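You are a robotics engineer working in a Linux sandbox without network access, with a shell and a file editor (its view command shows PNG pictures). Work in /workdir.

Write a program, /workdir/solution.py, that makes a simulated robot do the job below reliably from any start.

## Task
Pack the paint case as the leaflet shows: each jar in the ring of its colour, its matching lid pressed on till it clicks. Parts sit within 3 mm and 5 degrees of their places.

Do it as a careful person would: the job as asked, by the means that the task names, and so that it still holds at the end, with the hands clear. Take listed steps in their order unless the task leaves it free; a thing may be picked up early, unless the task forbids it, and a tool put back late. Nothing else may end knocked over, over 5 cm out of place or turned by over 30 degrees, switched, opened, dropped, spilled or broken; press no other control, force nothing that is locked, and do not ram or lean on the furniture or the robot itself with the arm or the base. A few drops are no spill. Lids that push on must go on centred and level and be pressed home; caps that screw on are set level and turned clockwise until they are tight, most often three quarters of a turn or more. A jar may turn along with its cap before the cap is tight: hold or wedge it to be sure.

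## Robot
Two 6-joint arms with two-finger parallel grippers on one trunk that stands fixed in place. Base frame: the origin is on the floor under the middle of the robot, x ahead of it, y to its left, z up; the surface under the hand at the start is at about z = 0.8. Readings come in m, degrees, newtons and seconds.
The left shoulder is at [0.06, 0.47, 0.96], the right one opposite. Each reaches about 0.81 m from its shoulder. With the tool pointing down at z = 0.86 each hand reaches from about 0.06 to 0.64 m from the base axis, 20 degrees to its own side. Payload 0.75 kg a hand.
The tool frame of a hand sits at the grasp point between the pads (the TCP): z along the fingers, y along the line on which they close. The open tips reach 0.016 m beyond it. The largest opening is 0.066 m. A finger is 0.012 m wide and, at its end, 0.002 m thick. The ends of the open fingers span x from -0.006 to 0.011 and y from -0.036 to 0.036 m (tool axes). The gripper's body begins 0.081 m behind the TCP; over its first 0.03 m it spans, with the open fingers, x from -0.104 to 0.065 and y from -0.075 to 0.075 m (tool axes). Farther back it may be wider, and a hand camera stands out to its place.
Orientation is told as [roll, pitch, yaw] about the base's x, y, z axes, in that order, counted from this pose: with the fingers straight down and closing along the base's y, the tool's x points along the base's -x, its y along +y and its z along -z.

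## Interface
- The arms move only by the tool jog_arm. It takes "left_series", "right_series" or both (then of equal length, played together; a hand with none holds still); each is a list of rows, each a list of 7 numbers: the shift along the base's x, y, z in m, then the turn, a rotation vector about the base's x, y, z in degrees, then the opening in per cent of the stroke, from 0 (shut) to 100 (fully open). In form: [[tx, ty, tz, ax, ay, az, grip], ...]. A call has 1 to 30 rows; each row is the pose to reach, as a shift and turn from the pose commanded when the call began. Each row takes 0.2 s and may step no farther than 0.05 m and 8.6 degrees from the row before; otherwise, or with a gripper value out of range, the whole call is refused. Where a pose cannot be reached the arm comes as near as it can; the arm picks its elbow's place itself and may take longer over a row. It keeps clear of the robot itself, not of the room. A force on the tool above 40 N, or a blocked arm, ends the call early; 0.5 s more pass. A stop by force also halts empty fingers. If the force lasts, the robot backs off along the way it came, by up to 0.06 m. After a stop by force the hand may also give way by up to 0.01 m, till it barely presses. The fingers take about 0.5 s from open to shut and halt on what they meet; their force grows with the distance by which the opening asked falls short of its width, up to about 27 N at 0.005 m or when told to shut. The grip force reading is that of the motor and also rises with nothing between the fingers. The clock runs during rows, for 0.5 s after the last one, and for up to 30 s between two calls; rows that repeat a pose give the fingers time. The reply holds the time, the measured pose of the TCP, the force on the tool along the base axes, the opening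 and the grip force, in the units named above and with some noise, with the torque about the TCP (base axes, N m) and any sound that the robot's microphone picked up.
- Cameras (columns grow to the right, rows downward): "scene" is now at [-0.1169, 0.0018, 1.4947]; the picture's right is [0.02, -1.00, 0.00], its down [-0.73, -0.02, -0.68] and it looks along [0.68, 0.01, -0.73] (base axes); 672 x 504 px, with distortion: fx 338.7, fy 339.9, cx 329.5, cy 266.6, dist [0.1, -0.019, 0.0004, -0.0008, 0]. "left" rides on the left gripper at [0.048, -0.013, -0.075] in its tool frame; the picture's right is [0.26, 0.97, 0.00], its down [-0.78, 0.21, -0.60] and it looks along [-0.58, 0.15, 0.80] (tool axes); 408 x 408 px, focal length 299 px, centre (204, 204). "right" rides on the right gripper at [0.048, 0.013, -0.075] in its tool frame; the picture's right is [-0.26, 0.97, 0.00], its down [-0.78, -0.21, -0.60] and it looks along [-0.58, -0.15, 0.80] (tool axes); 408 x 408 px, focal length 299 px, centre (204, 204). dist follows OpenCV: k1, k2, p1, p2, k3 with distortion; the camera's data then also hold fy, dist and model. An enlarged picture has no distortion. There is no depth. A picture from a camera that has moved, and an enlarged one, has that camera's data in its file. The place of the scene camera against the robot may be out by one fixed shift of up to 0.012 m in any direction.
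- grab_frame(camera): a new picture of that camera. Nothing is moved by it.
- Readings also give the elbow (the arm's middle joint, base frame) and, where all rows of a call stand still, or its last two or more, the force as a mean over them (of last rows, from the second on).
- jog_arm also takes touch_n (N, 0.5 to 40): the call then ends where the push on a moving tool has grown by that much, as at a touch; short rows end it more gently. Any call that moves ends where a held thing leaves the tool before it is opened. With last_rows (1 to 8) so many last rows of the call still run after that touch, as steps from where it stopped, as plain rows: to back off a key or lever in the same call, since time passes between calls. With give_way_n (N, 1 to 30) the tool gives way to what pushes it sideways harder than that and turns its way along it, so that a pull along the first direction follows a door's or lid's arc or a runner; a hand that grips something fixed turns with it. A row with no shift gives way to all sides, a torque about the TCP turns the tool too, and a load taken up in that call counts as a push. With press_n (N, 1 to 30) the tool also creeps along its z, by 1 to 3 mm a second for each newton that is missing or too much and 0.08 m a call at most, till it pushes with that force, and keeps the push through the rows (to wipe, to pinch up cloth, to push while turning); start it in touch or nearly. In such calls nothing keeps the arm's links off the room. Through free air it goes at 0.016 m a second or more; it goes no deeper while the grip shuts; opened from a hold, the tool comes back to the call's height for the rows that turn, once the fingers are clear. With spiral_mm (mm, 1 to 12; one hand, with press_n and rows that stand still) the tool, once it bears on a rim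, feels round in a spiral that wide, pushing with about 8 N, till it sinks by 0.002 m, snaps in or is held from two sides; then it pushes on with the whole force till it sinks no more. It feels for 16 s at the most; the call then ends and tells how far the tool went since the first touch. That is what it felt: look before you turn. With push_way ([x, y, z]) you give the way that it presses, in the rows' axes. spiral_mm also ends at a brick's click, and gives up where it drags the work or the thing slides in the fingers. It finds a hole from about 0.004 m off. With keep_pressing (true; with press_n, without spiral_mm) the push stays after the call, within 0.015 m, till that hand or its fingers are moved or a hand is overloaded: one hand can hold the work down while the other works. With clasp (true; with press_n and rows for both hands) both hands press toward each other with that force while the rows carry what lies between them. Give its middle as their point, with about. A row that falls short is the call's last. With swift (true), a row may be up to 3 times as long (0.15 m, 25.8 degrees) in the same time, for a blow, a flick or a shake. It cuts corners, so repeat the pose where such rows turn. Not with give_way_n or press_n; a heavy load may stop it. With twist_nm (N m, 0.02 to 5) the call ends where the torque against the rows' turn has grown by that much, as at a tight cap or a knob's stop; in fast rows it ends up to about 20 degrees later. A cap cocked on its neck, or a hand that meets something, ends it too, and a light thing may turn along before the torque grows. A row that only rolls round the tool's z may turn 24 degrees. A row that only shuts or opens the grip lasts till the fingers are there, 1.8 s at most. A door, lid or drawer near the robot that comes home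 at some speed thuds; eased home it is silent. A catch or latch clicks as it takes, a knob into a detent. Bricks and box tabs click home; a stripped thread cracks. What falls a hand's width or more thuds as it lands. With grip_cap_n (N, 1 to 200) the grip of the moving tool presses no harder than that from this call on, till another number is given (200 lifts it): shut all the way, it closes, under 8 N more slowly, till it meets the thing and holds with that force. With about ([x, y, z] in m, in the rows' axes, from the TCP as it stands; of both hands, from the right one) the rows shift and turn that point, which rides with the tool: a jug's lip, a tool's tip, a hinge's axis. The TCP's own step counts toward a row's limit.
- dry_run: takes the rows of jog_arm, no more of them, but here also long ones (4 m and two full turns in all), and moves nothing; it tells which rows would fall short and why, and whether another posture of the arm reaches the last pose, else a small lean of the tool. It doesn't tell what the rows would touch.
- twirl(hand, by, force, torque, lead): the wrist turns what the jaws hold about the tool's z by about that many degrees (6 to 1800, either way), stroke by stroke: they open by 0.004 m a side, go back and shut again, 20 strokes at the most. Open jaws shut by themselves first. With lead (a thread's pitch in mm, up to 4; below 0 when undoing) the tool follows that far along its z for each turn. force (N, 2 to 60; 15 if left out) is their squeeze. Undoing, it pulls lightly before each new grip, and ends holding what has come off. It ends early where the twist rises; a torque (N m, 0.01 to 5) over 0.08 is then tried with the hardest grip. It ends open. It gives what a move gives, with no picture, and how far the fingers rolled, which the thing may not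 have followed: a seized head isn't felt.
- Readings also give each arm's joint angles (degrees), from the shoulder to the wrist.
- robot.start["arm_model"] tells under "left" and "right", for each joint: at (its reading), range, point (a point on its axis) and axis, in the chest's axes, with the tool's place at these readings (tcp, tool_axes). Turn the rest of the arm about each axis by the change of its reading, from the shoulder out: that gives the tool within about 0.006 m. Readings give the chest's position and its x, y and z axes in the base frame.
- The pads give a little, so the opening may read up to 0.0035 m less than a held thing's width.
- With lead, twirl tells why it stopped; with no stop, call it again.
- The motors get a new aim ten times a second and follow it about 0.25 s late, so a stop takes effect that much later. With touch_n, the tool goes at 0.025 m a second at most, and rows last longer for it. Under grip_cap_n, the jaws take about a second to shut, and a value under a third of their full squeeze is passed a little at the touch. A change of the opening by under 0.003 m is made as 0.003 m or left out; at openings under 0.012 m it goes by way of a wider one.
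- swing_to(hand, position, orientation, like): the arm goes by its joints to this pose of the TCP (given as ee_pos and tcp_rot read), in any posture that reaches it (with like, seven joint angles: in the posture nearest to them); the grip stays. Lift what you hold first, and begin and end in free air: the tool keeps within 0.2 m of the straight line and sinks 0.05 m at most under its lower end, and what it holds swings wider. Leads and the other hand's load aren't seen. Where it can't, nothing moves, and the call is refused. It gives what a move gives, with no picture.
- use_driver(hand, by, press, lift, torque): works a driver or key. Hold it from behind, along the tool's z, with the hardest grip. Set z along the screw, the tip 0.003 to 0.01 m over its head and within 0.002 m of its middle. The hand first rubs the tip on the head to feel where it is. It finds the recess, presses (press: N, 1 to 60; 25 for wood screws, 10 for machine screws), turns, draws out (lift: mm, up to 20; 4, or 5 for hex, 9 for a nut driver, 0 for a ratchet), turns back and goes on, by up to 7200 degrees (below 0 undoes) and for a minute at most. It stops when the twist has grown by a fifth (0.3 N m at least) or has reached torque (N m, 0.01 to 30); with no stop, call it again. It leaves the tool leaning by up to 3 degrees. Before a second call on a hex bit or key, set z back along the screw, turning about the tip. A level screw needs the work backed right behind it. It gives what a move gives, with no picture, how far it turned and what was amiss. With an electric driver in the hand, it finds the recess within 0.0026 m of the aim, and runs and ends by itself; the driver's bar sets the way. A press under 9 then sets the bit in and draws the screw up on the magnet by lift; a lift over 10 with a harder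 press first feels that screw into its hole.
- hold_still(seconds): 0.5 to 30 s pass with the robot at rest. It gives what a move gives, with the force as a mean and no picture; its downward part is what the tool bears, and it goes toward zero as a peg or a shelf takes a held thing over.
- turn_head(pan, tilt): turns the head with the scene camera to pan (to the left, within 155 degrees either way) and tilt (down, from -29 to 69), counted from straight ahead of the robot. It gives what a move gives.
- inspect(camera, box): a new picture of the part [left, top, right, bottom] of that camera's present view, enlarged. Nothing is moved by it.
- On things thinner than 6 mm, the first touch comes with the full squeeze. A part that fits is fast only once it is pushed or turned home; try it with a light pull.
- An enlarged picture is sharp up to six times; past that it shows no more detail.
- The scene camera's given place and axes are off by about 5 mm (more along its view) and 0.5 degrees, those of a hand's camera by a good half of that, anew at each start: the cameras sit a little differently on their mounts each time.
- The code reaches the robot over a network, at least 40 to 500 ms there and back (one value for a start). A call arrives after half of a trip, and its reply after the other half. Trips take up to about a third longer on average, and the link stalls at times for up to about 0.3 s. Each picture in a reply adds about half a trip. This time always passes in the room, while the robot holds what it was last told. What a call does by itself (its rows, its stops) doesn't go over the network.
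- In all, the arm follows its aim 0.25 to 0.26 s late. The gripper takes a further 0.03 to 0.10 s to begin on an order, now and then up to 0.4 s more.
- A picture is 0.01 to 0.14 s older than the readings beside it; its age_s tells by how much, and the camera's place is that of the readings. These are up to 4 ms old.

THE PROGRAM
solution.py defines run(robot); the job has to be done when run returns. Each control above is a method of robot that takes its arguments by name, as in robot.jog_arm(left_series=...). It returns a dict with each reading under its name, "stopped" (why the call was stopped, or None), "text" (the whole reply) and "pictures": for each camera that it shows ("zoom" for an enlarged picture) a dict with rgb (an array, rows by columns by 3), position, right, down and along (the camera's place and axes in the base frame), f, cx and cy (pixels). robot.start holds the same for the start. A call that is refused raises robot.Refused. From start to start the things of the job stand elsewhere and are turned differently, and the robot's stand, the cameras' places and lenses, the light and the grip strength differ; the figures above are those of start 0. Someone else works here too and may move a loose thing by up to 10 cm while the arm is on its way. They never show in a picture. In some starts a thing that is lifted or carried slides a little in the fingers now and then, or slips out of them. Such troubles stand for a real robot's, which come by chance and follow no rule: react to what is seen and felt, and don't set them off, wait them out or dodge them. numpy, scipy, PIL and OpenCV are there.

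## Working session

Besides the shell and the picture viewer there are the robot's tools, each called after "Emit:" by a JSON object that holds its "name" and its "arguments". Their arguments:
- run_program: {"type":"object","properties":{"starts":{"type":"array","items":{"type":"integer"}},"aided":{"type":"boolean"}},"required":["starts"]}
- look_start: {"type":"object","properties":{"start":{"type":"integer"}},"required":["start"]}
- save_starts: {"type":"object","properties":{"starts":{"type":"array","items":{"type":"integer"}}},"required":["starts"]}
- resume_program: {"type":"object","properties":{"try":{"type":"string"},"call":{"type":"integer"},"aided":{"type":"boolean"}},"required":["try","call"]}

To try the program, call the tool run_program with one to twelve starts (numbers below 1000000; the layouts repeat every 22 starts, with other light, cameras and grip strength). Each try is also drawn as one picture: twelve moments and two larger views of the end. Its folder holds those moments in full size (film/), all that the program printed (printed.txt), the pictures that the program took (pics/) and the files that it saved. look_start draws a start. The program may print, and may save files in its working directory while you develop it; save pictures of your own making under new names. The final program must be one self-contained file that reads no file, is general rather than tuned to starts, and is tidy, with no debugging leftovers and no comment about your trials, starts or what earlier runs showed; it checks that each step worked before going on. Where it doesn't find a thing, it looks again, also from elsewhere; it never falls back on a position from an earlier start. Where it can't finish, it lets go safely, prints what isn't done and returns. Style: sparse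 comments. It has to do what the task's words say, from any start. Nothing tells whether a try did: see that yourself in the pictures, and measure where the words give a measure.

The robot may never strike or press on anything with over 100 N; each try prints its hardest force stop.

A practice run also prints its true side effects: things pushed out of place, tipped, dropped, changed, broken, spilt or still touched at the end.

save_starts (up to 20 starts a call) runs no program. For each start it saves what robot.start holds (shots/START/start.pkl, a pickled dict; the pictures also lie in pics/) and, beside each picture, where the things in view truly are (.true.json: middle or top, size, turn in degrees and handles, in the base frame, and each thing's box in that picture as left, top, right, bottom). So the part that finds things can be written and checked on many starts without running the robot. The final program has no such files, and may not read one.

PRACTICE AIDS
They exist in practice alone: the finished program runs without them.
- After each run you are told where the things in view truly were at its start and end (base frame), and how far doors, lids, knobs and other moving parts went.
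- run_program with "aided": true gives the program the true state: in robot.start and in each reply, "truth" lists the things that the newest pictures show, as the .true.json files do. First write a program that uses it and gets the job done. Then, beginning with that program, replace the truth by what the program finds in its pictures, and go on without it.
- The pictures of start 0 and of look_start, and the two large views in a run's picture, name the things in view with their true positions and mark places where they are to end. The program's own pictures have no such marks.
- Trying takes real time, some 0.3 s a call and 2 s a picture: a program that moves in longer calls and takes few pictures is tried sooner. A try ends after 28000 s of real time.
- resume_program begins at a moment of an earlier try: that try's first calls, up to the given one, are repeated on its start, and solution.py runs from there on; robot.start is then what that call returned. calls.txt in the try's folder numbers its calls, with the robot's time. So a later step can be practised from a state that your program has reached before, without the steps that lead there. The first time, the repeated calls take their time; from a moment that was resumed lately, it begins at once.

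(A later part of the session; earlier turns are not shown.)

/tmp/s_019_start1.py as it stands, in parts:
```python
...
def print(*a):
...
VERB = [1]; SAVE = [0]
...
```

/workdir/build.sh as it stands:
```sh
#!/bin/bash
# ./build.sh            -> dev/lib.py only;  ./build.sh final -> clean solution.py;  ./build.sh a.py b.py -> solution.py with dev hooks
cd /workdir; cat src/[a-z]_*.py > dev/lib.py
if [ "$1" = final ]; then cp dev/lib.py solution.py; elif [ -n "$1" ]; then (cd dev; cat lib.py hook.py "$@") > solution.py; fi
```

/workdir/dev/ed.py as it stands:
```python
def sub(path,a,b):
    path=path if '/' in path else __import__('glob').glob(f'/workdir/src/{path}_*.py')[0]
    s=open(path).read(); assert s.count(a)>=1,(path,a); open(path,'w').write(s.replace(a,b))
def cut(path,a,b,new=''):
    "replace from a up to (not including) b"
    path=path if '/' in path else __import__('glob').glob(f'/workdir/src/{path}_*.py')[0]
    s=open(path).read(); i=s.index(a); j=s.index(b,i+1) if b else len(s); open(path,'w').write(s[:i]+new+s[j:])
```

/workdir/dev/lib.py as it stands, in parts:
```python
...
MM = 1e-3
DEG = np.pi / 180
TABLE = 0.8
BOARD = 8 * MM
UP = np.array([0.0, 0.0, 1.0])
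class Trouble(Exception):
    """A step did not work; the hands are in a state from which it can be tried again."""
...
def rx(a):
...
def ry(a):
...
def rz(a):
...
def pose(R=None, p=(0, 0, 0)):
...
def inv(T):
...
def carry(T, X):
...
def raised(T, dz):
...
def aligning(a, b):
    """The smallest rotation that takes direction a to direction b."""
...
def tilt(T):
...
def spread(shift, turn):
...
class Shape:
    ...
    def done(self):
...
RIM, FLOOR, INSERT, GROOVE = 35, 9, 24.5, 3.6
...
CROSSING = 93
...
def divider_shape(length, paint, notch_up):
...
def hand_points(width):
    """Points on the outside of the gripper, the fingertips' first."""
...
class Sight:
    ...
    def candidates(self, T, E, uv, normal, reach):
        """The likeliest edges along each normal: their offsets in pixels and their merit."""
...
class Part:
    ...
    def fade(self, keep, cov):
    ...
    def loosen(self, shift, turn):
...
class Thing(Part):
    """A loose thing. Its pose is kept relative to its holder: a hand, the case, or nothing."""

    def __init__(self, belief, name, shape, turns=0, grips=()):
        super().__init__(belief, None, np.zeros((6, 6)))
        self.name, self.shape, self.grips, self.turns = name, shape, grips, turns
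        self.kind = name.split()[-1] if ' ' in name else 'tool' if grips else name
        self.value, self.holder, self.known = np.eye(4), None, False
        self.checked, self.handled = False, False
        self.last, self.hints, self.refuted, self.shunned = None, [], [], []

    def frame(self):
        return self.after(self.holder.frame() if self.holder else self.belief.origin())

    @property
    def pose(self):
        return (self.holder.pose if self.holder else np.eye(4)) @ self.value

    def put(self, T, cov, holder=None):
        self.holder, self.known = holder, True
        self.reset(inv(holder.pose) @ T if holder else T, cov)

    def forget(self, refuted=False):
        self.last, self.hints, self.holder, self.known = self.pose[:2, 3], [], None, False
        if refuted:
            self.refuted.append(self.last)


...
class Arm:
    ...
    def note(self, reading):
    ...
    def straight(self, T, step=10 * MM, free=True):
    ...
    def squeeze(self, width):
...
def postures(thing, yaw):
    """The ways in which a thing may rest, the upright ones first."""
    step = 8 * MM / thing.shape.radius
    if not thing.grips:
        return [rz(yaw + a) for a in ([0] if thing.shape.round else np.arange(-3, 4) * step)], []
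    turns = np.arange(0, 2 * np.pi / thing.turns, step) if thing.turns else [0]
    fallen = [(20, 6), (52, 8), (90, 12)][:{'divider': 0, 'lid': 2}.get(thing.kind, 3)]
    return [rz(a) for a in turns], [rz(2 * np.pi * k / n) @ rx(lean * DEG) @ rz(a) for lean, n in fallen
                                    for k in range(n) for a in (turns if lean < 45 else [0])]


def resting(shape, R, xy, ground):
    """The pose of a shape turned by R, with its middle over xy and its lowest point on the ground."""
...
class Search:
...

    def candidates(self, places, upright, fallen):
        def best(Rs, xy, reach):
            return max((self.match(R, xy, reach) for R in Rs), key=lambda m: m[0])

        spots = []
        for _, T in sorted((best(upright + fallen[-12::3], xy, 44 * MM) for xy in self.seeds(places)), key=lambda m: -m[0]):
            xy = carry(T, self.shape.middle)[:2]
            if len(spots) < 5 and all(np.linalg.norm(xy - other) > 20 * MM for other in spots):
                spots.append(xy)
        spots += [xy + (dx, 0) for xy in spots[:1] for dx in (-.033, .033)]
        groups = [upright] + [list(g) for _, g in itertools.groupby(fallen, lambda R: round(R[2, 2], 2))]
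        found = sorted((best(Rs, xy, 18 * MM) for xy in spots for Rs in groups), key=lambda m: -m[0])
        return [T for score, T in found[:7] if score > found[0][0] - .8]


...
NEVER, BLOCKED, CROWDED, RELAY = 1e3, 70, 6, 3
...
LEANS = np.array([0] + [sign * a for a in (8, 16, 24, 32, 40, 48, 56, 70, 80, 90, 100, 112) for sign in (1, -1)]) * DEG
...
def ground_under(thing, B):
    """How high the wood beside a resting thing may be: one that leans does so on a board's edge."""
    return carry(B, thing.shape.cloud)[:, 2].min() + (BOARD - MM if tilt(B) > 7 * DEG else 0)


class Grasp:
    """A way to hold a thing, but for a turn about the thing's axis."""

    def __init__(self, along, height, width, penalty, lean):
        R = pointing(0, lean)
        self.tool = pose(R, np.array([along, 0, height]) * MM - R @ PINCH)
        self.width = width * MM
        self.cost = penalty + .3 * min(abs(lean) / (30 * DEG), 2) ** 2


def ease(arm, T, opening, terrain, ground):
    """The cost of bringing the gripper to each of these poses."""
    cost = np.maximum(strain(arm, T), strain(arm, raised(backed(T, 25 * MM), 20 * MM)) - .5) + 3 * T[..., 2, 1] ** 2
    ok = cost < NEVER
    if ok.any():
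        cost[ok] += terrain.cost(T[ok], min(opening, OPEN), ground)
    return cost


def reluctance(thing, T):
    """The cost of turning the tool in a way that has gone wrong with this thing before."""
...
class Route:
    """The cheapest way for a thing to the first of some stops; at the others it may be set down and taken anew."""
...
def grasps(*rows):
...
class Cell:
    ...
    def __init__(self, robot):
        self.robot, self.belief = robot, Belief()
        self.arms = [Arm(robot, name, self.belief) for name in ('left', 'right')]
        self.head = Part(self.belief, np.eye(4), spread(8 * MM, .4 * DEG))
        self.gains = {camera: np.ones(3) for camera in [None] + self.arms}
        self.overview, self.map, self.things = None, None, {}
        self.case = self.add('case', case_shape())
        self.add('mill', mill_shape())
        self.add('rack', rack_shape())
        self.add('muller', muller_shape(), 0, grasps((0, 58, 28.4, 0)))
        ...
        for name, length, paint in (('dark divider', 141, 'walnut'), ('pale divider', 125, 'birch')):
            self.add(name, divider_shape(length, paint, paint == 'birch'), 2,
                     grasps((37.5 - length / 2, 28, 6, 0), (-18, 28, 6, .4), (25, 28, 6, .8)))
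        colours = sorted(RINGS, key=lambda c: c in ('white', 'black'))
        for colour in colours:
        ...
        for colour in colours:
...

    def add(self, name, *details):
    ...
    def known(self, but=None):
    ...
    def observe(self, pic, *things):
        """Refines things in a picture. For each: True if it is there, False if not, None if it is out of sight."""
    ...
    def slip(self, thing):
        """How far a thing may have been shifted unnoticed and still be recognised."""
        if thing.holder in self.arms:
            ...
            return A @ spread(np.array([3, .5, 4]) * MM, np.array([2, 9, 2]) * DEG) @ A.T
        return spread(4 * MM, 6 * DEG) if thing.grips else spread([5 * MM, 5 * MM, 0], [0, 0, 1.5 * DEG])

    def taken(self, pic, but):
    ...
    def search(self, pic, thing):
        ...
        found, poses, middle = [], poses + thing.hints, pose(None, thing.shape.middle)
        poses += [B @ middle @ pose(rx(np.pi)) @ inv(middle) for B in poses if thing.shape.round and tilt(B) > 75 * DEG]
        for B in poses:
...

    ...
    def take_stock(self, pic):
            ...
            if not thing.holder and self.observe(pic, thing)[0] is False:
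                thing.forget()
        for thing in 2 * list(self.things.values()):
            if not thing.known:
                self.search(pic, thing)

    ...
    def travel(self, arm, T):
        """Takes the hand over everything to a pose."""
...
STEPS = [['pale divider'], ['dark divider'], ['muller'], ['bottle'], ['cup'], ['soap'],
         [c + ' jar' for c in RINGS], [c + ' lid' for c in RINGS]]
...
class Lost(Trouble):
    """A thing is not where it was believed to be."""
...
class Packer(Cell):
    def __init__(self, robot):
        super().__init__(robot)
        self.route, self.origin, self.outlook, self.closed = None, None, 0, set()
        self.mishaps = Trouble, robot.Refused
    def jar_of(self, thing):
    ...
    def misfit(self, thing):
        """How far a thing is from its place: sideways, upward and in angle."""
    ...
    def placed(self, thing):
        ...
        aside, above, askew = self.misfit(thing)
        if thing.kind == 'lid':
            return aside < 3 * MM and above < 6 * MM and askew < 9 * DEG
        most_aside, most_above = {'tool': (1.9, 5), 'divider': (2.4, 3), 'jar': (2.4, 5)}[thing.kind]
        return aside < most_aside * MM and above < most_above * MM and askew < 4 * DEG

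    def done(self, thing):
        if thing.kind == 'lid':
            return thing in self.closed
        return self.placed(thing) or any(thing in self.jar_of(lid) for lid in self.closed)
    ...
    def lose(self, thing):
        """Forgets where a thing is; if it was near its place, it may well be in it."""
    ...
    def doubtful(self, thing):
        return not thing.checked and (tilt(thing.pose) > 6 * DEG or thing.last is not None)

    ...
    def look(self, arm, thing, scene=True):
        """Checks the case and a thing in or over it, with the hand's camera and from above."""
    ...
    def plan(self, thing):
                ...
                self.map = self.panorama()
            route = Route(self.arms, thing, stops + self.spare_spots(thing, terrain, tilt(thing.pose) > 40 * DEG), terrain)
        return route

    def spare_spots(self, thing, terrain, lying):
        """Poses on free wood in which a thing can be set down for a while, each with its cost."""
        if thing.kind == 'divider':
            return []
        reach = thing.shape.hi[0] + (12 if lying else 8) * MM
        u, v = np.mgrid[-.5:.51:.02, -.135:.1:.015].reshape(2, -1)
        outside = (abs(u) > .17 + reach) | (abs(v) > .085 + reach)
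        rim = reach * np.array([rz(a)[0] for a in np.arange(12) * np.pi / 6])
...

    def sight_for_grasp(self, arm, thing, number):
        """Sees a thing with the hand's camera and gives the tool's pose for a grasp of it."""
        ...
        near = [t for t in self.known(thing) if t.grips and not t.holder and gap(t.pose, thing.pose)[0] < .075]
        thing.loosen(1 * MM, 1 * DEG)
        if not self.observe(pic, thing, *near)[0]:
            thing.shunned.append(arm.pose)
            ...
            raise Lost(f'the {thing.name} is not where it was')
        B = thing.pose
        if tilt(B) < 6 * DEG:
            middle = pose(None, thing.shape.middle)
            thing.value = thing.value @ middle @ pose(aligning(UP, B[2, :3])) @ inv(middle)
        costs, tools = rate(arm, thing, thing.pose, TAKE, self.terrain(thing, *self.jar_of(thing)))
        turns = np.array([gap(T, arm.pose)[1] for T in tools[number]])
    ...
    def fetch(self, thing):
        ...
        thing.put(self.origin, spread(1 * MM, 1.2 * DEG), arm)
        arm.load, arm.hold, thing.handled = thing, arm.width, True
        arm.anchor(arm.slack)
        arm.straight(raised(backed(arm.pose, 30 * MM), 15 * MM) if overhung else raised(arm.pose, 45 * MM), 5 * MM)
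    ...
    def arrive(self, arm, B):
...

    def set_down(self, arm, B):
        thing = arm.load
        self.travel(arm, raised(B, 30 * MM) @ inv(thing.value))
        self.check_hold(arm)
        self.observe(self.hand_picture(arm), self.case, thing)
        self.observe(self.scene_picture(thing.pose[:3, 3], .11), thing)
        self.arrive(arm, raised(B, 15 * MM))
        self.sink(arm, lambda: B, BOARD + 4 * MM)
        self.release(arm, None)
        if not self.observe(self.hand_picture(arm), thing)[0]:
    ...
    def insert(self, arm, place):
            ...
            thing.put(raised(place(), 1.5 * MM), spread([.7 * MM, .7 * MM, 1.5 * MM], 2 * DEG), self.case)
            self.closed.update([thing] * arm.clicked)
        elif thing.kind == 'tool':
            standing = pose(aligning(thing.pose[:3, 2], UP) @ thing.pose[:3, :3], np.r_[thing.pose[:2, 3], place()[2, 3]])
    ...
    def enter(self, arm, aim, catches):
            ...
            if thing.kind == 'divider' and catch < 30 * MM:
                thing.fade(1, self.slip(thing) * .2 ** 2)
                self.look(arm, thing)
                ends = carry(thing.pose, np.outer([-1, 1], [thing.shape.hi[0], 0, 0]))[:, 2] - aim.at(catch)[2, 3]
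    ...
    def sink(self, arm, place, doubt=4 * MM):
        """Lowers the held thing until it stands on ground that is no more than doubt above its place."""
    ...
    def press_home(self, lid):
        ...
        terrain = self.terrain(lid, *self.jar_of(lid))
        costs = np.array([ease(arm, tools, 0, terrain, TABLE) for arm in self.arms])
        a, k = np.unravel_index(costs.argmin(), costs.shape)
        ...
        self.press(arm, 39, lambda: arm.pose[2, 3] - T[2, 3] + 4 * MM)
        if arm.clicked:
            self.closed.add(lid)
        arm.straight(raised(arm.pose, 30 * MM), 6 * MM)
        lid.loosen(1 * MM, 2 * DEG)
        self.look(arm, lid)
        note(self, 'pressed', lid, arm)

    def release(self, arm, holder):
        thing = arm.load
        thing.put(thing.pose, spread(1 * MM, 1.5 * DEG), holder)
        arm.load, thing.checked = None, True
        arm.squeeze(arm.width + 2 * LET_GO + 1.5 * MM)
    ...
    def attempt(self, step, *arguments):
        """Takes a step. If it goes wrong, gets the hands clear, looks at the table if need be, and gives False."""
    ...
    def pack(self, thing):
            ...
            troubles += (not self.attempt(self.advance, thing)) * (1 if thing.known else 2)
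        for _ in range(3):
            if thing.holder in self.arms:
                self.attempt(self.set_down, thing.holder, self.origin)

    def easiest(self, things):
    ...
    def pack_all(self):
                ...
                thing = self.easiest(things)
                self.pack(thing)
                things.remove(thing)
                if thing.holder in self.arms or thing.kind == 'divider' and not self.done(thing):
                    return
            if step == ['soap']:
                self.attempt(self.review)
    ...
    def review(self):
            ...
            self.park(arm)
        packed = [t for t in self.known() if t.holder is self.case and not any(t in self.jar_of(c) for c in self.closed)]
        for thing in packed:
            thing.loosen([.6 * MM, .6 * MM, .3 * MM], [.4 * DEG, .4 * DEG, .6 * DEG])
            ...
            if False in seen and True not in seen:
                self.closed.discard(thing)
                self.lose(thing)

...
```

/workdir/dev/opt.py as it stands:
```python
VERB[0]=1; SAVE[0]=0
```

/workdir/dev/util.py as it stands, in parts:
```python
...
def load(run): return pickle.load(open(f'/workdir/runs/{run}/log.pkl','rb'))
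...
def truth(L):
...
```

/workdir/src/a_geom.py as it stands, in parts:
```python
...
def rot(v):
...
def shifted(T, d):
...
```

```bash
cd /workdir/dev; python3 - <<'E'
import pickle,numpy as np
L=pickle.load(open('/workdir/runs/024_start5/log.pkl','rb'))
for i in range(166,176):
    n,k,r=L[i]
    if n=='jog_arm':
        print(i,r['clock'],r['right_ee_pos'],r['right_tcp_rot'],r['right_wrist_force'],r['right_width'],r['right_grip_force'],[x for x in r['text'].split('\n') if 'heard' in x],end='')
    for t in r.get('truth',[]):
        if any(w in t['name'] for w in('soap','cup')): print('  ',t['name'][-7:],t['centre'],t['yaw'],t['tilt'],end='')
    print()
E
cd ..; sed -n '/^\[716\] fetch/,/^\[771\]/p' runs/024_start5/log.txt | grep -E "review|LOST|fetch" | cut -c1-150; grep -E "review pale" runs/024_start5/log.txt | cut -c1-150; python3 dev/mont.py 024_start5 164 166 | tail -1
```

```text
   ing cup [0.356, -0.386, 0.836] 107.0 0   sh soap [0.395, -0.238, 0.837] -179.0 0
167 294.8 [0.3516, -0.3899, 0.8816] [0.1, -14.7, 48.8] [0.6, -0.5, 4.0] 0.0579 0.1 []   ing cup [0.356, -0.386, 0.836] 107.0 0   sh soap [0.395, -0.238, 0.837] -179.0 0
168 296.1 [0.3538, -0.3884, 0.8723] [0.0, -14.8, 48.7] [2.3, -0.6, 4.4] 0.0579 0.0 []   ing cup [0.356, -0.386, 0.836] 107.0 0   sh soap [0.395, -0.238, 0.837] -179.0 0
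169 297.6 [0.3548, -0.3851, 0.8664] [-0.2, -14.8, 49.2] [1.6, -0.4, 5.7] 0.0579 0.1 []   ing cup [0.356, -0.386, 0.836] 107.0 0   sh soap [0.395, -0.238, 0.837] -179.0 0
170 299.0 [0.3548, -0.3844, 0.8663] [-0.2, -14.8, 49.0] [1.5, -0.4, 7.2] 0.0445 23.7 []   ing cup [0.356, -0.386, 0.836] 107.0 0   sh soap [0.395, -0.238, 0.837] -179.0 0
171 302.1 [0.3561, -0.3862, 0.9127] [-0.9, -15.0, 49.4] [1.2, -0.6, 1.7] 0.0358 0.1 []   ing cup [0.326, -0.437, 0.822] 177.0 88   sh soap [0.395, -0.238, 0.837] -179.0 0
172 304.7 [0.3573, -0.3868, 0.9602] [-1.1, -14.9, 49.3] [1.6, 1.0, -7.8] 0.0358 0.1 ['heard: thud, thud']   ing cup [-0.041, -0.951, 0.022] 172.0 88   sh soap [0.395, -0.238, 0.837] -179.0 0
173 308.0 [0.2925, -0.503, 1.1211] [-2.0, 0.4, -2.6] [0.4, -0.6, -6.9] 0.0358 0.0 []   ing cup [-0.452, -0.759, 0.022] -44.0 88   sh soap [0.395, -0.238, 0.837] -179.0 0
   ing cup [-0.463, -0.749, 0.022] -43.0 88   sh soap [0.395, -0.238, 0.837] -179.0 0
   ing cup [-0.477, -0.734, 0.022] -43.0 88   sh soap [0.395, -0.238, 0.837] -179.0 0
[716] fetch white lid left cost 0.9 lean 16 pinch [0. 0. 8.] tilt 18 stops 1 t=1384 clock=1215
  [763] review muller [ 1.66 -0.12  0.73 -0.57 -0.27  0.  ] true@763 [ 1.82 -1.14 -0.  ] tilt 0
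  [763] review bottle [ 1.45 -0.23  0.13 -0.13  0.3   0.  ] true@763 [ 2.11 -0.63 -0.1 ] tilt 0
  [763] review soap [ 0.38 -1.09  0.61  0.17 -0.25 -0.32] true@763 [ 0.36 -0.19 -0.  ] tilt 0
  [763] review dark divider [-1.06 -0.22  0.03 -0.22  1.33  0.02] true@763 [-0.06  0.38 -0.  ] tilt 0
  [763] review pale divider [ 2.28  1.18 -0.02  9.14 -1.03  0.3 ] true@763 [ 0.54 -0.22 -0.  ] tilt 0
  [763] review yellow lid [-0.42 -0.77  1.08  1.23  0.62  0.  ] true@763 [ 0.35 -0.3  -0.3 ] tilt 0
  [763] review red lid [-0.74 -0.13  0.01 -1.16  4.67  0.  ] true@763 [ 0.24  0.54 -0.3 ] tilt 0
  [763] review green lid [ 0.34 -1.03  2.07  3.15  1.54  0.  ] 
  [763] review blue lid [-0.64  0.07  0.77  1.78  0.99  0.  ] 
  [763] review white lid [ 0.81 -3.32  4.3   3.53  0.95  0.  ] true@763 [ 0.16 -0.56 -0.3 ] tilt 0
  [763] review black lid [-0.39  0.11  1.14 -0.82  0.23  0.  ] 
[771] fetch pale divider left cost 16.0 lean 32 pinch [-25.   0.  28.] tilt 9 stops 1 t=1459 clock=1298
  [361] review pale divider [ 0.69  0.15  0.16  0.16 -0.45 -0.11] true@361 [ 0.54 -0.22 -0.  ] tilt 0
  [763] review pale divider [ 2.28  1.18 -0.02  9.14 -1.03  0.3 ] true@763 [ 0.54 -0.22 -0.  ] tilt 0
```

```bash
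cd /workdir && grep -c "pressed" runs/02[2-4]*/log.txt | tr '\n' ' '; grep -h -B1 "pressed" runs/02[2-4]*/log.txt | grep "press  F" | awk '{print $4, $NF}' | sort | uniq -c; cp -r src /tmp/src_024; python3 - <<'E'
import sys; sys.path.insert(0,'/workdir/dev')
from ed import sub
# ---- things that are fast in their places
sub('e',"self.checked, self.handled = False, False","self.checked, self.handled, self.fast = False, False, False")
sub('e',"""    def put(self, T, cov, holder=None):""","""    @property
    def upright(self):
        return tilt(self.pose) < (15 if self.kind == 'divider' else 6) * DEG

    def put(self, T, cov, holder=None):""")
sub('j',"self.route, self.origin, self.outlook, self.closed = None, None, 0, set()","self.route, self.origin, self.outlook, self.leeway = None, None, 0, 1.9 * MM")
sub('j',"""        most_aside, most_above = {'tool': (1.9, 5), 'divider': (2.4, 3), 'jar': (2.4, 5)}[thing.kind]
        return aside < most_aside * MM and above < most_above * MM and askew < 4 * DEG
""","""        return (aside < (self.leeway if thing.kind == 'tool' else 2.6 * MM)
                and above < (3 if thing.kind == 'divider' else 5) * MM and askew < 4.5 * DEG)
""")
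sub('j',"""        if thing.kind == 'lid':
            return thing in self.closed
        return self.placed(thing) or any(thing in self.jar_of(lid) for lid in self.closed)
""","""        if thing.kind == 'lid':
            return thing.fast and thing.known and self.misfit(thing)[0] < 8 * MM
        return thing.fast or self.placed(thing)

    def snap(self, lid, clicked):
        for thing in [lid] + self.jar_of(lid):
            thing.fast = clicked
""")
sub('j',"            self.closed.update([thing] * arm.clicked)\n","            self.snap(thing, arm.clicked)\n")
sub('j',"""        if arm.clicked:
            self.closed.add(lid)
        arm.straight(raised(arm.pose, 30 * MM), 6 * MM)
        lid.loosen(1 * MM, 2 * DEG)
        self.look(arm, lid)
        note(self, 'pressed', lid, arm)
""","""        arm.straight(raised(arm.pose, 30 * MM), 6 * MM)
        self.snap(lid, arm.clicked)
        lid.loosen(1 * MM, 2 * DEG)
        self.look(arm, lid)
        note(self, 'pressed', lid, arm)
        if not lid.fast:
            lid.shunned.append(T)
            raise Trouble(f'the {lid.name} has not clicked')
""")
sub('j',"costs = np.array([ease(arm, tools, 0, terrain, TABLE) for arm in self.arms])","costs = np.array([ease(arm, tools, 0, terrain, TABLE) for arm in self.arms]) + reluctance(lid, tools)")
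sub('j',"""                if thing.holder in self.arms or thing.kind == 'divider' and not self.done(thing):
                    return
""","""                if thing.kind == 'divider':
                    thing.fast = self.done(thing)
                if thing.holder in self.arms or thing.kind == 'divider' and not thing.fast:
                    return
""")
sub('j',"""                        self.pack(thing)

    def review""","""                        self.pack(thing)
                self.leeway = 2.7 * MM

    def review""")
sub('j',"""        packed = [t for t in self.known() if t.holder is self.case and not any(t in self.jar_of(c) for c in self.closed)]
""","""        packed = [t for t in self.known() if t.holder is self.case and (t.kind == 'lid' or not t.fast)]
""")
sub('j',"                self.closed.discard(thing)\n","")
sub('j',"""        arm.load, arm.hold, thing.handled = thing, arm.width, True
""","""        arm.load, arm.hold, thing.handled, thing.fast = thing, arm.width, True, False
""")
# ---- dividers stand upright
sub('i',"""        return spread(4 * MM, 6 * DEG) if thing.grips else spread([5 * MM, 5 * MM, 0], [0, 0, 1.5 * DEG])
""","""        if thing.kind == 'divider' and thing.upright:
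            return spread(4 * MM, np.array([.5, 1.5, 6]) * DEG)
        return spread(4 * MM, 6 * DEG) if thing.grips else spread([5 * MM, 5 * MM, 0], [0, 0, 1.5 * DEG])
""")
sub('j',"""        thing.loosen(1 * MM, 1 * DEG)
        if not self.observe(pic, thing, *near)[0]:""","""        thing.fade(1, self.slip(thing) * .2 ** 2)
        if not self.observe(pic, thing, *near)[0]:""")
sub('j',"""        B = thing.pose
        if tilt(B) < 6 * DEG:
            middle = pose(None, thing.shape.middle)
            thing.value = thing.value @ middle @ pose(aligning(UP, B[2, :3])) @ inv(middle)
""","""        if thing.upright:
            pivot = pose(None, thing.shape.middle * (1.8 if thing.kind == 'divider' else 1))
            thing.value = thing.value @ pivot @ pose(aligning(UP, thing.pose[2, :3])) @ inv(pivot)
""")
sub('j',"return not thing.checked and (tilt(thing.pose) > 6 * DEG or thing.last is not None)","return not thing.checked and (not thing.upright or thing.last is not None)")
# ---- letting go at the last
sub('j',"""    def set_down(self, arm, B):
        thing = arm.load
        self.travel(arm, raised(B, 30 * MM) @ inv(thing.value))
""","""    def set_down(self, arm, B, doubt=BOARD + 4 * MM):
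        thing = arm.load
        self.travel(arm, raised(B, doubt + 18 * MM) @ inv(thing.value))
""")
sub('j',"""        self.arrive(arm, raised(B, 15 * MM))
        self.sink(arm, lambda: B, BOARD + 4 * MM)
""","""        self.arrive(arm, raised(B, doubt + 3 * MM))
        self.sink(arm, lambda: B, doubt)
""")
sub('j',"""            thing.forget()
            raise Lost(f'the {thing.name} has not stayed where it was set down')""","""            thing.forget()
            thing.hints = [B]
            raise Lost(f'the {thing.name} has not stayed where it was set down')""")
sub('j',"""        for _ in range(3):
            if thing.holder in self.arms:
                self.attempt(self.set_down, thing.holder, self.origin)
""","""        for doubt in (12, 45, 90):
            if thing.holder in self.arms:
                self.attempt(self.set_down, thing.holder, self.origin, doubt * MM)
""")
# ---- a fallen divider
sub('h',"""class Grasp:""","""class Grasp:""")
sub('h',"""        self.cost = penalty + .3 * min(abs(lean) / (30 * DEG), 2) ** 2
""","""        self.cost = penalty + .3 * min(abs(lean) / (30 * DEG), 2) ** 2


class EdgeGrasp(Grasp):
    \"\"\"A hold on the long edges of a divider that lies flat, with the fingertips down at the wood.\"\"\"

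    def __init__(self, along, penalty, lean):
        super().__init__(along, 0, 40, penalty, lean)
        lowest = carry(self.tool, hand_points(self.width)[:8])[:, 2].min()
        self.tool = pose(rx(np.pi / 2), UP * 20 * MM) @ raised(self.tool, -2.6 * MM - lowest)
""")
sub('h',"""    return carry(B, thing.shape.cloud)[:, 2].min() + (BOARD - MM if tilt(B) > 7 * DEG else 0)
""","""    lowest = carry(B, thing.shape.cloud)[:, 2].min()
    if thing.kind == 'divider' and tilt(B) > 60 * DEG:
        return lowest - 3 * MM
    return lowest + (BOARD - MM if tilt(B) > 7 * DEG else 0)
""")
sub('i',"""            self.add(name, divider_shape(length, paint, paint == 'birch'), 2,
                     grasps((37.5 - length / 2, 28, 6, 0), (-18, 28, 6, .4), (25, 28, 6, .8)))
""","""            faces = grasps((37.5 - length / 2, 28, 6, 0), (-18, 28, 6, .4), (25, 28, 6, .8))
            edges = [EdgeGrasp(along, 0, lean) for along in (-45, -30, -15, 15, 30, 45) for lean in LEANS[:15]]
            self.add(name, divider_shape(length, paint, paint == 'birch'), 2, faces + edges)
""")
sub('j',"""        if thing.kind == 'divider':
            return []
        reach""","""        if thing.kind == 'divider':
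            return self.props(thing) if lying else []
        reach""")
sub('j',"""    def sight_for_grasp(""","""    def props(self, thing):
        \"\"\"Poses in which a fallen divider can be stood on end against a wall of the case, to be taken by its faces.\"\"\"
        lean, stops = 6 * DEG, []
        clear = 4 * MM - (thing.shape.hi[0] - (RIM - FLOOR) * MM) * np.tan(lean)
        for k, aside, flip in itertools.product(range(4), (-33, 33), (0, np.pi)):
            wall = self.case.pose @ pose(rz(k * np.pi / 2), (CROSSING * MM, 0, 0))
            xy = carry(wall, np.array([aside * MM, (63 if k % 2 else 67) * MM - clear, 0]))[:2]
            R = wall[:3, :3] @ rx(-lean) @ rz(flip) @ ry(np.pi / 2)
            stops.append((resting(thing.shape, R, xy, TABLE + FLOOR * MM), RELAY))
        return stops

    def sight_for_grasp(""")
sub('j',"""            route = Route(self.arms, thing, stops + self.spare_spots(thing, terrain, tilt(thing.pose) > 40 * DEG), terrain)
""","""            spots = self.spare_spots(thing, terrain, tilt(thing.pose) > 40 * DEG)
            route = Route(self.arms, thing, stops + spots, terrain)
""")
sub('g',"""    \"\"\"The ways in which a thing may rest, the upright ones first.\"\"\"
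    step = 8 * MM / thing.shape.radius
    if not thing.grips:
        return [rz(yaw + a) for a in ([0] if thing.shape.round else np.arange(-3, 4) * step)], []
    turns = np.arange(0, 2 * np.pi / thing.turns, step) if thing.turns else [0]
    fallen = [(20, 6), (52, 8), (90, 12)][:{'divider': 0, 'lid': 2}.get(thing.kind, 3)]
    return [rz(a) for a in turns], [rz(2 * np.pi * k / n) @ rx(lean * DEG) @ rz(a) for lean, n in fallen
                                    for k in range(n) for a in (turns if lean < 45 else [0])]
""","""    \"\"\"The ways in which a thing may rest: a few for a first search, and all of them in groups of one lean.\"\"\"
    step = 8 * MM / thing.shape.radius
    turns = np.arange(0, 2 * np.pi / thing.turns, step) if thing.turns else [0]
    if not thing.grips:
        turns, leans = yaw + step * np.array([0] if thing.shape.round else range(-3, 4)), []
    elif thing.kind == 'divider':
        leans = [] if thing.last is None else [(46, 36), (72, 48), (90, 48)]
    else:
        leans = [(20, 6), (52, 8), (90, 12)][:2 if thing.kind == 'lid' else 3]
    groups = [[rz(a) for a in turns]] + [[rz(2 * np.pi * k / n) @ rx(lean * DEG) @ rz(a) for k in range(n)
                                          for a in (turns if lean < 45 else [0])] for lean, n in leans]
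    return groups[0] + (groups[-1][::3] if leans else []), groups
""")
sub('g',"def candidates(self, places, upright, fallen):","def candidates(self, places, few, groups):")
sub('g',"best(upright + fallen[-12::3], xy, 44 * MM)","best(few, xy, 44 * MM)")
sub('g',"""        groups = [upright] + [list(g) for _, g in itertools.groupby(fallen, lambda R: round(R[2, 2], 2))]
""","")
sub('i',"""for B in poses if thing.shape.round and tilt(B) > 75 * DEG]""","""for B in poses if tilt(B) > (75 if thing.shape.round else 35) * DEG
                  and thing.name != 'soap']""")
E
./build.sh opt.py; grep -n "closed" dev/lib.py
```

```text
runs/022_start11/log.txt:4 runs/022_start2/log.txt:2 runs/022_start3/log.txt:4 runs/022_start4/log.txt:4 runs/023_start12/log.txt:3 runs/023_start13/log.txt:4 runs/023_start15/log.txt:3 runs/023_start16/log.txt:3 runs/023_start17/log.txt:3 runs/023_start19/log.txt:2 runs/024_start10/log.txt:3 runs/024_start12/log.txt:2 runs/024_start14/log.txt:4 runs/024_start18/log.txt:2 runs/024_start20/log.txt:2 runs/024_start21/log.txt:3 runs/024_start5/log.txt:3 runs/024_start6/log.txt:1      11 11 True
     24 15 True
     15 19 True
      2 23 True
```

```bash
cd /workdir && python3 - <<'E'
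import sys; sys.path.insert(0,'/workdir/dev')
from ed import sub
sub('i',"""        poses += [B @ middle @ pose(rx(np.pi)) @ inv(middle) for B in poses if tilt(B) > (75 if thing.shape.round else 35) * DEG
                  and thing.name != 'soap']""","""        fallen = [B for B in poses if tilt(B) > (75 if thing.shape.round else 35) * DEG]
        poses += [B @ middle @ pose(rx(np.pi)) @ inv(middle) for B in fallen]""")
E
cat > dev/drop.py <<'E'
VERB[0]=1; SAVE[0]=0
del STEPS[2:]
_deliver = Packer.deliver; DROPPED = set()
def deliver(self, arm):
    thing = arm.load
    if thing.name not in DROPPED:
        DROPPED.add(thing.name)
        rng = np.random.default_rng(int(abs(self.case.pose[0, 3]) * 1e6) + len(DROPPED))
        T = shifted(arm.pose, [rng.uniform(-.012, .012), rng.uniform(0, .03), rng.uniform(0, .04)])
        T[:3, :3] = rot(rng.normal(0, 5, 3) * DEG) @ T[:3, :3]
        arm.straight(T); arm.squeeze(.03); self.robot.hold_still(seconds=1)
        print('DROPPED', thing.name, self.robot.truth[thing.name]['centre'], self.robot.truth[thing.name]['yaw'], self.robot.truth[thing.name]['tilt'])
        arm.load = None; self.lose(thing)
        raise Lost('dropped')
    _deliver(self, arm)
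Packer.deliver = deliver
E
./build.sh drop.py && cd dev && python3 td.py 024_start6 2>&1 | tail -5
```

```text
024_start6 36s
   white jar WRONG [5. 4. 2.] tilt 28/0 (0.59, 28, (396, 389)) [(0.49, 42, (282, 451))]
```

Emit:
{"name": "run_program", "arguments": {"starts": [6,10,18,21], "aided": true}}

```text
start 6: the program ran to its end; ended at 678 s after 390 calls; force stops 12, the hardest at 57 N; side effects: none; picture: runs/025_start6/film.png
truly, at the start (base frame, m): beech paint case middle [0.38, 0.01, 0.817], turned -90.0 degrees; white pigment jar middle [0.37, 0.384, 0.831], turned -90.0 degrees; yellow pigment jar middle [0.44, 0.312, 0.831], turned -90.0 degrees; red pigment jar middle [0.463, 0.51, 0.827], turned -144.0 degrees; green pigment jar middle [0.49, 0.424, 0.827], turned -78.0 degrees; blue pigment jar middle [0.342, 0.461, 0.831], turned -49.0 degrees; black pigment jar middle [0.43, 0.41, 0.831], turned -5.0 degrees; pale divider middle [0.4, -0.275, 0.828], turned -90.0 degrees; dark divider middle [0.45, -0.275, 0.828], turned -90.0 degrees; teal stone muller middle [0.438, -0.403, 0.844], turned 67.0 degrees; brown binder bottle middle [0.33, -0.198, 0.851], turned 143.0 degrees; white mixing cup middle [0.3, -0.432, 0.836], turned -67.0 degrees; pink brush soap middle [0.307, -0.299, 0.837], turned 11.0 degrees; white jar lid middle [0.264, 0.452, 0.813], turned 54.0 degrees; yellow jar lid middle [0.293, 0.323, 0.814], turned 106.0 degrees; red jar lid middle [0.311, 0.217, 0.814], turned 81.0 degrees
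truly, at the end (base frame, m): beech paint case middle [0.38, 0.01, 0.817], turned -90.0 degrees; white pigment jar middle [0.37, 0.384, 0.831], turned -90.0 degrees; yellow pigment jar middle [0.44, 0.312, 0.831], turned -90.0 degrees; red pigment jar middle [0.463, 0.51, 0.827], turned -144.0 degrees; green pigment jar middle [0.49, 0.424, 0.827], turned -78.0 degrees; blue pigment jar middle [0.342, 0.461, 0.831], turned -49.0 degrees; black pigment jar middle [0.43, 0.41, 0.831], turned -5.0 degrees; pale divider middle [0.39, -0.254, 0.828], turned -96.0 degrees; dark divider middle [0.46, -0.278, 0.828], turned -91.0 degrees; teal stone muller middle [0.442, -0.406, 0.844], turned 66.0 degrees; brown binder bottle middle [0.346, -0.168, 0.848], turned 172.0 degrees; white mixing cup middle [0.304, -0.432, 0.836], turned -68.0 degrees; pink brush soap middle [0.368, -0.235, 0.829], turned -6.0 degrees; white jar lid middle [0.264, 0.452, 0.813], turned 54.0 degrees; yellow jar lid middle [0.293, 0.323, 0.814], turned 106.0 degrees; red jar lid middle [0.311, 0.217, 0.814], turned 81.0 degrees
DROPPED pale divider [0.391, -0.253, 0.823] -68.0 68
dropped
the right arm was stopped: stopped in row 6 (right hand): the force on the tool passed its limit at 45 N (the 
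the right arm was stopped: stopped in row 5 (right hand): the force on the tool passed its limit at 40 N (the 
the right arm was stopped: stopped in row 5 (right hand): the force on the tool passed its limit at 41 N (the 
the right arm was stopped: stopped in row 6 (right hand): the force on the tool passed its limit at 48 N (the 
the right arm was stopped: stopped in row 6 (right hand): the force on the tool passed its limit at 46 N (the 
the fingers did not close well on the pale divider
the right arm was stopped: stopped in row 3 (right hand): the force on the tool passed its limit at 44 N (the 
the right arm was stopped: stopped in row 3 (right hand): the force on the tool passed its limit at 57 N (the 
the right arm was stopped: stopped in row 3 (right hand): the force on the tool passed its limit at 50 N (the 
the right arm was stopped: stopped in row 3 (right hand): the force on the tool passed its limit at 48 N (the 
the right arm was stopped: stopped in row 3 (right hand): the force on the tool passed its limit at 40 N (the 
the right arm was stopped: stopped in row 4 (right hand): the force on the tool passed its limit at 40 N (the 
the right arm was stopped: stopped in row 6 (right hand): the force on the tool passed its limit at 40 N (the 
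the fingers did not close well on the pale divider
the fingers did not close well on the pale divider
the fingers did not close well on the pale divider
the fingers did not close well on the pale divider
the fingers did not close well on the pale divider
the fingers did not close well on the pale divider
the fingers did not close well on the pale divider
Not done: pale divider, dark divider
END calls 390 t=630 clock=678

start 10: the program ran to its end; ended at 1248 s after 655 calls; force stops 0; side effects: none; picture: runs/025_start10/film.png
truly, at the start (base frame, m): beech paint case middle [0.402, -0.045, 0.817], turned -85.0 degrees; white pigment jar middle [0.383, 0.31, 0.831], turned 138.0 degrees; yellow pigment jar middle [0.459, 0.257, 0.831], turned -86.0 degrees; red pigment jar middle [0.478, 0.42, 0.831], turned -169.0 degrees; green pigment jar middle [0.464, 0.186, 0.831], turned -86.0 degrees; blue pigment jar middle [0.408, 0.395, 0.831], turned 8.0 degrees; black pigment jar middle [0.454, 0.329, 0.831], turned -86.0 degrees; pale divider middle [0.402, -0.329, 0.828], turned -92.0 degrees; dark divider middle [0.452, -0.33, 0.828], turned -92.0 degrees; teal stone muller middle [0.432, -0.468, 0.844], turned 106.0 degrees; brown binder bottle middle [0.331, -0.292, 0.851], turned -14.0 degrees; white mixing cup middle [0.274, -0.465, 0.836], turned 124.0 degrees; pink brush soap middle [0.286, -0.354, 0.837], turned -1.0 degrees; white jar lid middle [0.291, 0.42, 0.814], turned 100.0 degrees; yellow jar lid middle [0.319, 0.248, 0.814], turned -86.0 degrees; red jar lid middle [0.394, 0.181, 0.814], turned -86.0 degrees
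truly, at the end (base frame, m): beech paint case middle [0.402, -0.045, 0.817], turned -85.0 degrees; white pigment jar middle [0.383, 0.31, 0.831], turned 138.0 degrees; yellow pigment jar middle [0.459, 0.257, 0.831], turned -86.0 degrees; red pigment jar middle [0.478, 0.42, 0.831], turned -169.0 degrees; green pigment jar middle [0.464, 0.186, 0.831], turned -86.0 degrees; blue pigment jar middle [0.408, 0.395, 0.831], turned 8.0 degrees; black pigment jar middle [0.454, 0.329, 0.831], turned -86.0 degrees; pale divider middle [0.41, -0.138, 0.829], turned -85.0 degrees; dark divider middle [0.324, -0.177, 0.832], turned -175.0 degrees; teal stone muller middle [0.433, -0.468, 0.844], turned 106.0 degrees; brown binder bottle middle [0.331, -0.292, 0.851], turned -14.0 degrees; white mixing cup middle [0.275, -0.465, 0.836], turned 124.0 degrees; pink brush soap middle [0.286, -0.354, 0.837], turned -1.0 degrees; white jar lid middle [0.291, 0.42, 0.814], turned 100.0 degrees; yellow jar lid middle [0.319, 0.248, 0.814], turned -86.0 degrees; red jar lid middle [0.394, 0.181, 0.814], turned -86.0 degrees
DROPPED pale divider [0.41, -0.323, 0.836] -101.0 8
dropped
DROPPED dark divider [0.487, -0.321, 0.814] -108.0 90
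dropped
the dark divider has not stayed where it was set down
the dark divider is not where it was
the dark divider is not where it was
the dark divider is not where it was
the dark divider is not where it was
the dark divider is caught on the way down
the dark divider is caught on the way down
the dark divider is caught on the way down
the dark divider is caught on the way down
the dark divider has not stayed where it was set down
the dark divider is caught on the way down
the dark divider has not stayed where it was set down
the dark divider is not where it was
the dark divider is caught on the way down
the dark divider has not stayed where it was set down
the dark divider has not stayed where it was set down
the dark divider is not where it was
the dark divider has not stayed where it was set down
the dark divider has to be taken in another way
the dark divider has to be taken in another way
Not done: dark divider
END calls 655 t=1341 clock=1248

start 18: the program ran to its end; ended at 690 s after 408 calls; force stops 5, the hardest at 42 N; side effects: none; picture: runs/025_start18/film.png
truly, at the start (base frame, m): beech paint case middle [0.378, -0.008, 0.817], turned -81.0 degrees; white pigment jar middle [0.37, 0.384, 0.831], turned -90.0 degrees; yellow pigment jar middle [0.44, 0.312, 0.831], turned -90.0 degrees; red pigment jar middle [0.44, 0.456, 0.831], turned -90.0 degrees; green pigment jar middle [0.455, 0.238, 0.831], turned 154.0 degrees; blue pigment jar middle [0.37, 0.456, 0.831], turned -90.0 degrees; black pigment jar middle [0.457, 0.375, 0.831], turned -173.0 degrees; pale divider middle [0.417, -0.297, 0.828], turned -94.0 degrees; dark divider middle [0.466, -0.3, 0.828], turned -94.0 degrees; teal stone muller middle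 [0.388, -0.425, 0.844], turned -80.0 degrees; brown binder bottle middle [0.363, -0.226, 0.851], turned -18.0 degrees; white mixing cup middle [0.293, -0.376, 0.836], turned -167.0 degrees; pink brush soap middle [0.27, -0.299, 0.834], turned 169.0 degrees; white jar lid middle [0.308, 0.463, 0.814], turned -125.0 degrees; yellow jar lid middle [0.256, 0.312, 0.811], turned 157.0 degrees; red jar lid middle [0.378, 0.2, 0.814], turned -97.0 degrees
truly, at the end (base frame, m): beech paint case middle [0.378, -0.008, 0.817], turned -81.0 degrees; white pigment jar middle [0.37, 0.384, 0.831], turned -90.0 degrees; yellow pigment jar middle [0.44, 0.312, 0.831], turned -90.0 degrees; red pigment jar middle [0.44, 0.456, 0.831], turned -90.0 degrees; green pigment jar middle [0.455, 0.238, 0.831], turned 154.0 degrees; blue pigment jar middle [0.37, 0.456, 0.831], turned -90.0 degrees; black pigment jar middle [0.457, 0.375, 0.831], turned -173.0 degrees; pale divider middle [0.393, -0.101, 0.829], turned -81.0 degrees; dark divider middle [0.496, -0.285, 0.813], turned -94.0 degrees; teal stone muller middle [0.388, -0.425, 0.844], turned -80.0 degrees; brown binder bottle middle [0.356, -0.223, 0.851], turned -31.0 degrees; white mixing cup middle [0.293, -0.376, 0.836], turned -167.0 degrees; pink brush soap middle [0.27, -0.299, 0.834], turned 169.0 degrees; white jar lid middle [0.308, 0.463, 0.814], turned -125.0 degrees; yellow jar lid middle [0.256, 0.312, 0.811], turned 157.0 degrees; red jar lid middle [0.378, 0.2, 0.814], turned -97.0 degrees
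DROPPED pale divider [0.424, -0.295, 0.84] -93.0 1
dropped
DROPPED dark divider [0.494, -0.285, 0.814] -93.0 124
dropped
the dark divider has to be taken in another way
the dark divider is out of reach
the fingers did not close well on the dark divider
the dark divider has to be taken in another way
the dark divider is out of reach
the dark divider has to be taken in another way
the dark divider has to be taken in another way
the dark divider is out of reach
the dark divider has to be taken in another way
the dark divider has to be taken in another way
the dark divider is out of reach
the dark divider is out of reach
the right arm was stopped: stopped in row 5 (right hand): the force on the tool passed its limit at 42 N (the 
the dark divider has to be taken in another way
the right arm was stopped: stopped in row 6 (right hand): the force on the tool passed its limit at 40 N (the 
the dark divider has to be taken in another way
the right arm was stopped: stopped in row 7 (right hand): the force on the tool passed its limit at 40 N (the 
the right arm was stopped: stopped in row 7 (right hand): the force on the tool passed its limit at 40 N (the 
the dark divider has to be taken in another way
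the right arm was stopped: stopped in row 5 (right hand): the force on the tool passed its limit at 40 N (the 
Not done: dark divider
END calls 408 t=760 clock=689

start 21: the program ran to its end; ended at 1234 s after 523 calls; force stops 3, the hardest at 49 N; side effects: none; picture: runs/025_start21/film.png
truly, at the start (base frame, m): beech paint case middle [0.396, 0.06, 0.817], turned -89.0 degrees; white pigment jar middle [0.366, 0.313, 0.831], turned -95.0 degrees; yellow pigment jar middle [0.439, 0.36, 0.831], turned -25.0 degrees; red pigment jar middle [0.455, 0.495, 0.831], turned -44.0 degrees; green pigment jar middle [0.42, 0.288, 0.831], turned -86.0 degrees; blue pigment jar middle [0.393, 0.53, 0.831], turned 77.0 degrees; black pigment jar middle [0.444, 0.416, 0.831], turned -176.0 degrees; pale divider middle [0.392, -0.241, 0.828], turned -88.0 degrees; dark divider middle [0.442, -0.24, 0.828], turned -88.0 degrees; teal stone muller middle [0.391, -0.367, 0.844], turned 86.0 degrees; brown binder bottle middle [0.328, -0.213, 0.851], turned -31.0 degrees; white mixing cup middle [0.315, -0.364, 0.836], turned -88.0 degrees; pink brush soap middle [0.248, -0.348, 0.834], turned -87.0 degrees; white jar lid middle [0.327, 0.554, 0.812], turned 100.0 degrees; yellow jar lid middle [0.299, 0.366, 0.814], turned -102.0 degrees; red jar lid middle [0.356, 0.257, 0.814], turned -89.0 degrees
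truly, at the end (base frame, m): beech paint case middle [0.44, 0.066, 0.817], turned -76.0 degrees; white pigment jar middle [0.366, 0.313, 0.831], turned -95.0 degrees; yellow pigment jar middle [0.439, 0.36, 0.831], turned -25.0 degrees; red pigment jar middle [0.455, 0.495, 0.831], turned -44.0 degrees; green pigment jar middle [0.42, 0.288, 0.831], turned -86.0 degrees; blue pigment jar middle [0.393, 0.53, 0.831], turned 77.0 degrees; black pigment jar middle [0.444, 0.416, 0.831], turned -176.0 degrees; pale divider middle [0.366, -0.227, 0.83], turned -83.0 degrees; dark divider middle [0.441, -0.24, 0.828], turned -88.0 degrees; teal stone muller middle [0.39, -0.367, 0.844], turned 86.0 degrees; brown binder bottle middle [0.327, -0.213, 0.851], turned -31.0 degrees; white mixing cup middle [0.315, -0.364, 0.836], turned -88.0 degrees; pink brush soap middle [0.248, -0.348, 0.834], turned -87.0 degrees; white jar lid middle [0.327, 0.554, 0.812], turned 100.0 degrees; yellow jar lid middle [0.299, 0.366, 0.814], turned -102.0 degrees; red jar lid middle [0.356, 0.257, 0.814], turned -89.0 degrees
DROPPED pale divider [0.383, -0.226, 0.84] -87.0 0
dropped
the right arm was stopped: stopped in row 8 (right hand): the force on the tool passed its limit at 40 N (the 
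the fingers did not close well on the pale divider
the pale divider has not stayed where it was set down
the pale divider is not where it was
the fingers did not close well on the pale divider
the fingers did not close well on the pale divider
the fingers did not close well on the pale divider
the fingers did not close well on the pale divider
the fingers did not close well on the pale divider
the right arm was stopped: stopped in row 6 (right hand): the held thing left the tool; the commanded pose is 
the pale divider is out of reach
the pale divider is not where it was
the pale divider is not where it was
the pale divider has to be taken in another way
the pale divider is out of reach
the pale divider is out of reach
the fingers did not close well on the pale divider
the fingers did not close well on the pale divider
the fingers did not close well on the pale divider
the fingers did not close well on the pale divider
Not done: pale divider, dark divider
END calls 523 t=1196 clock=1233
```

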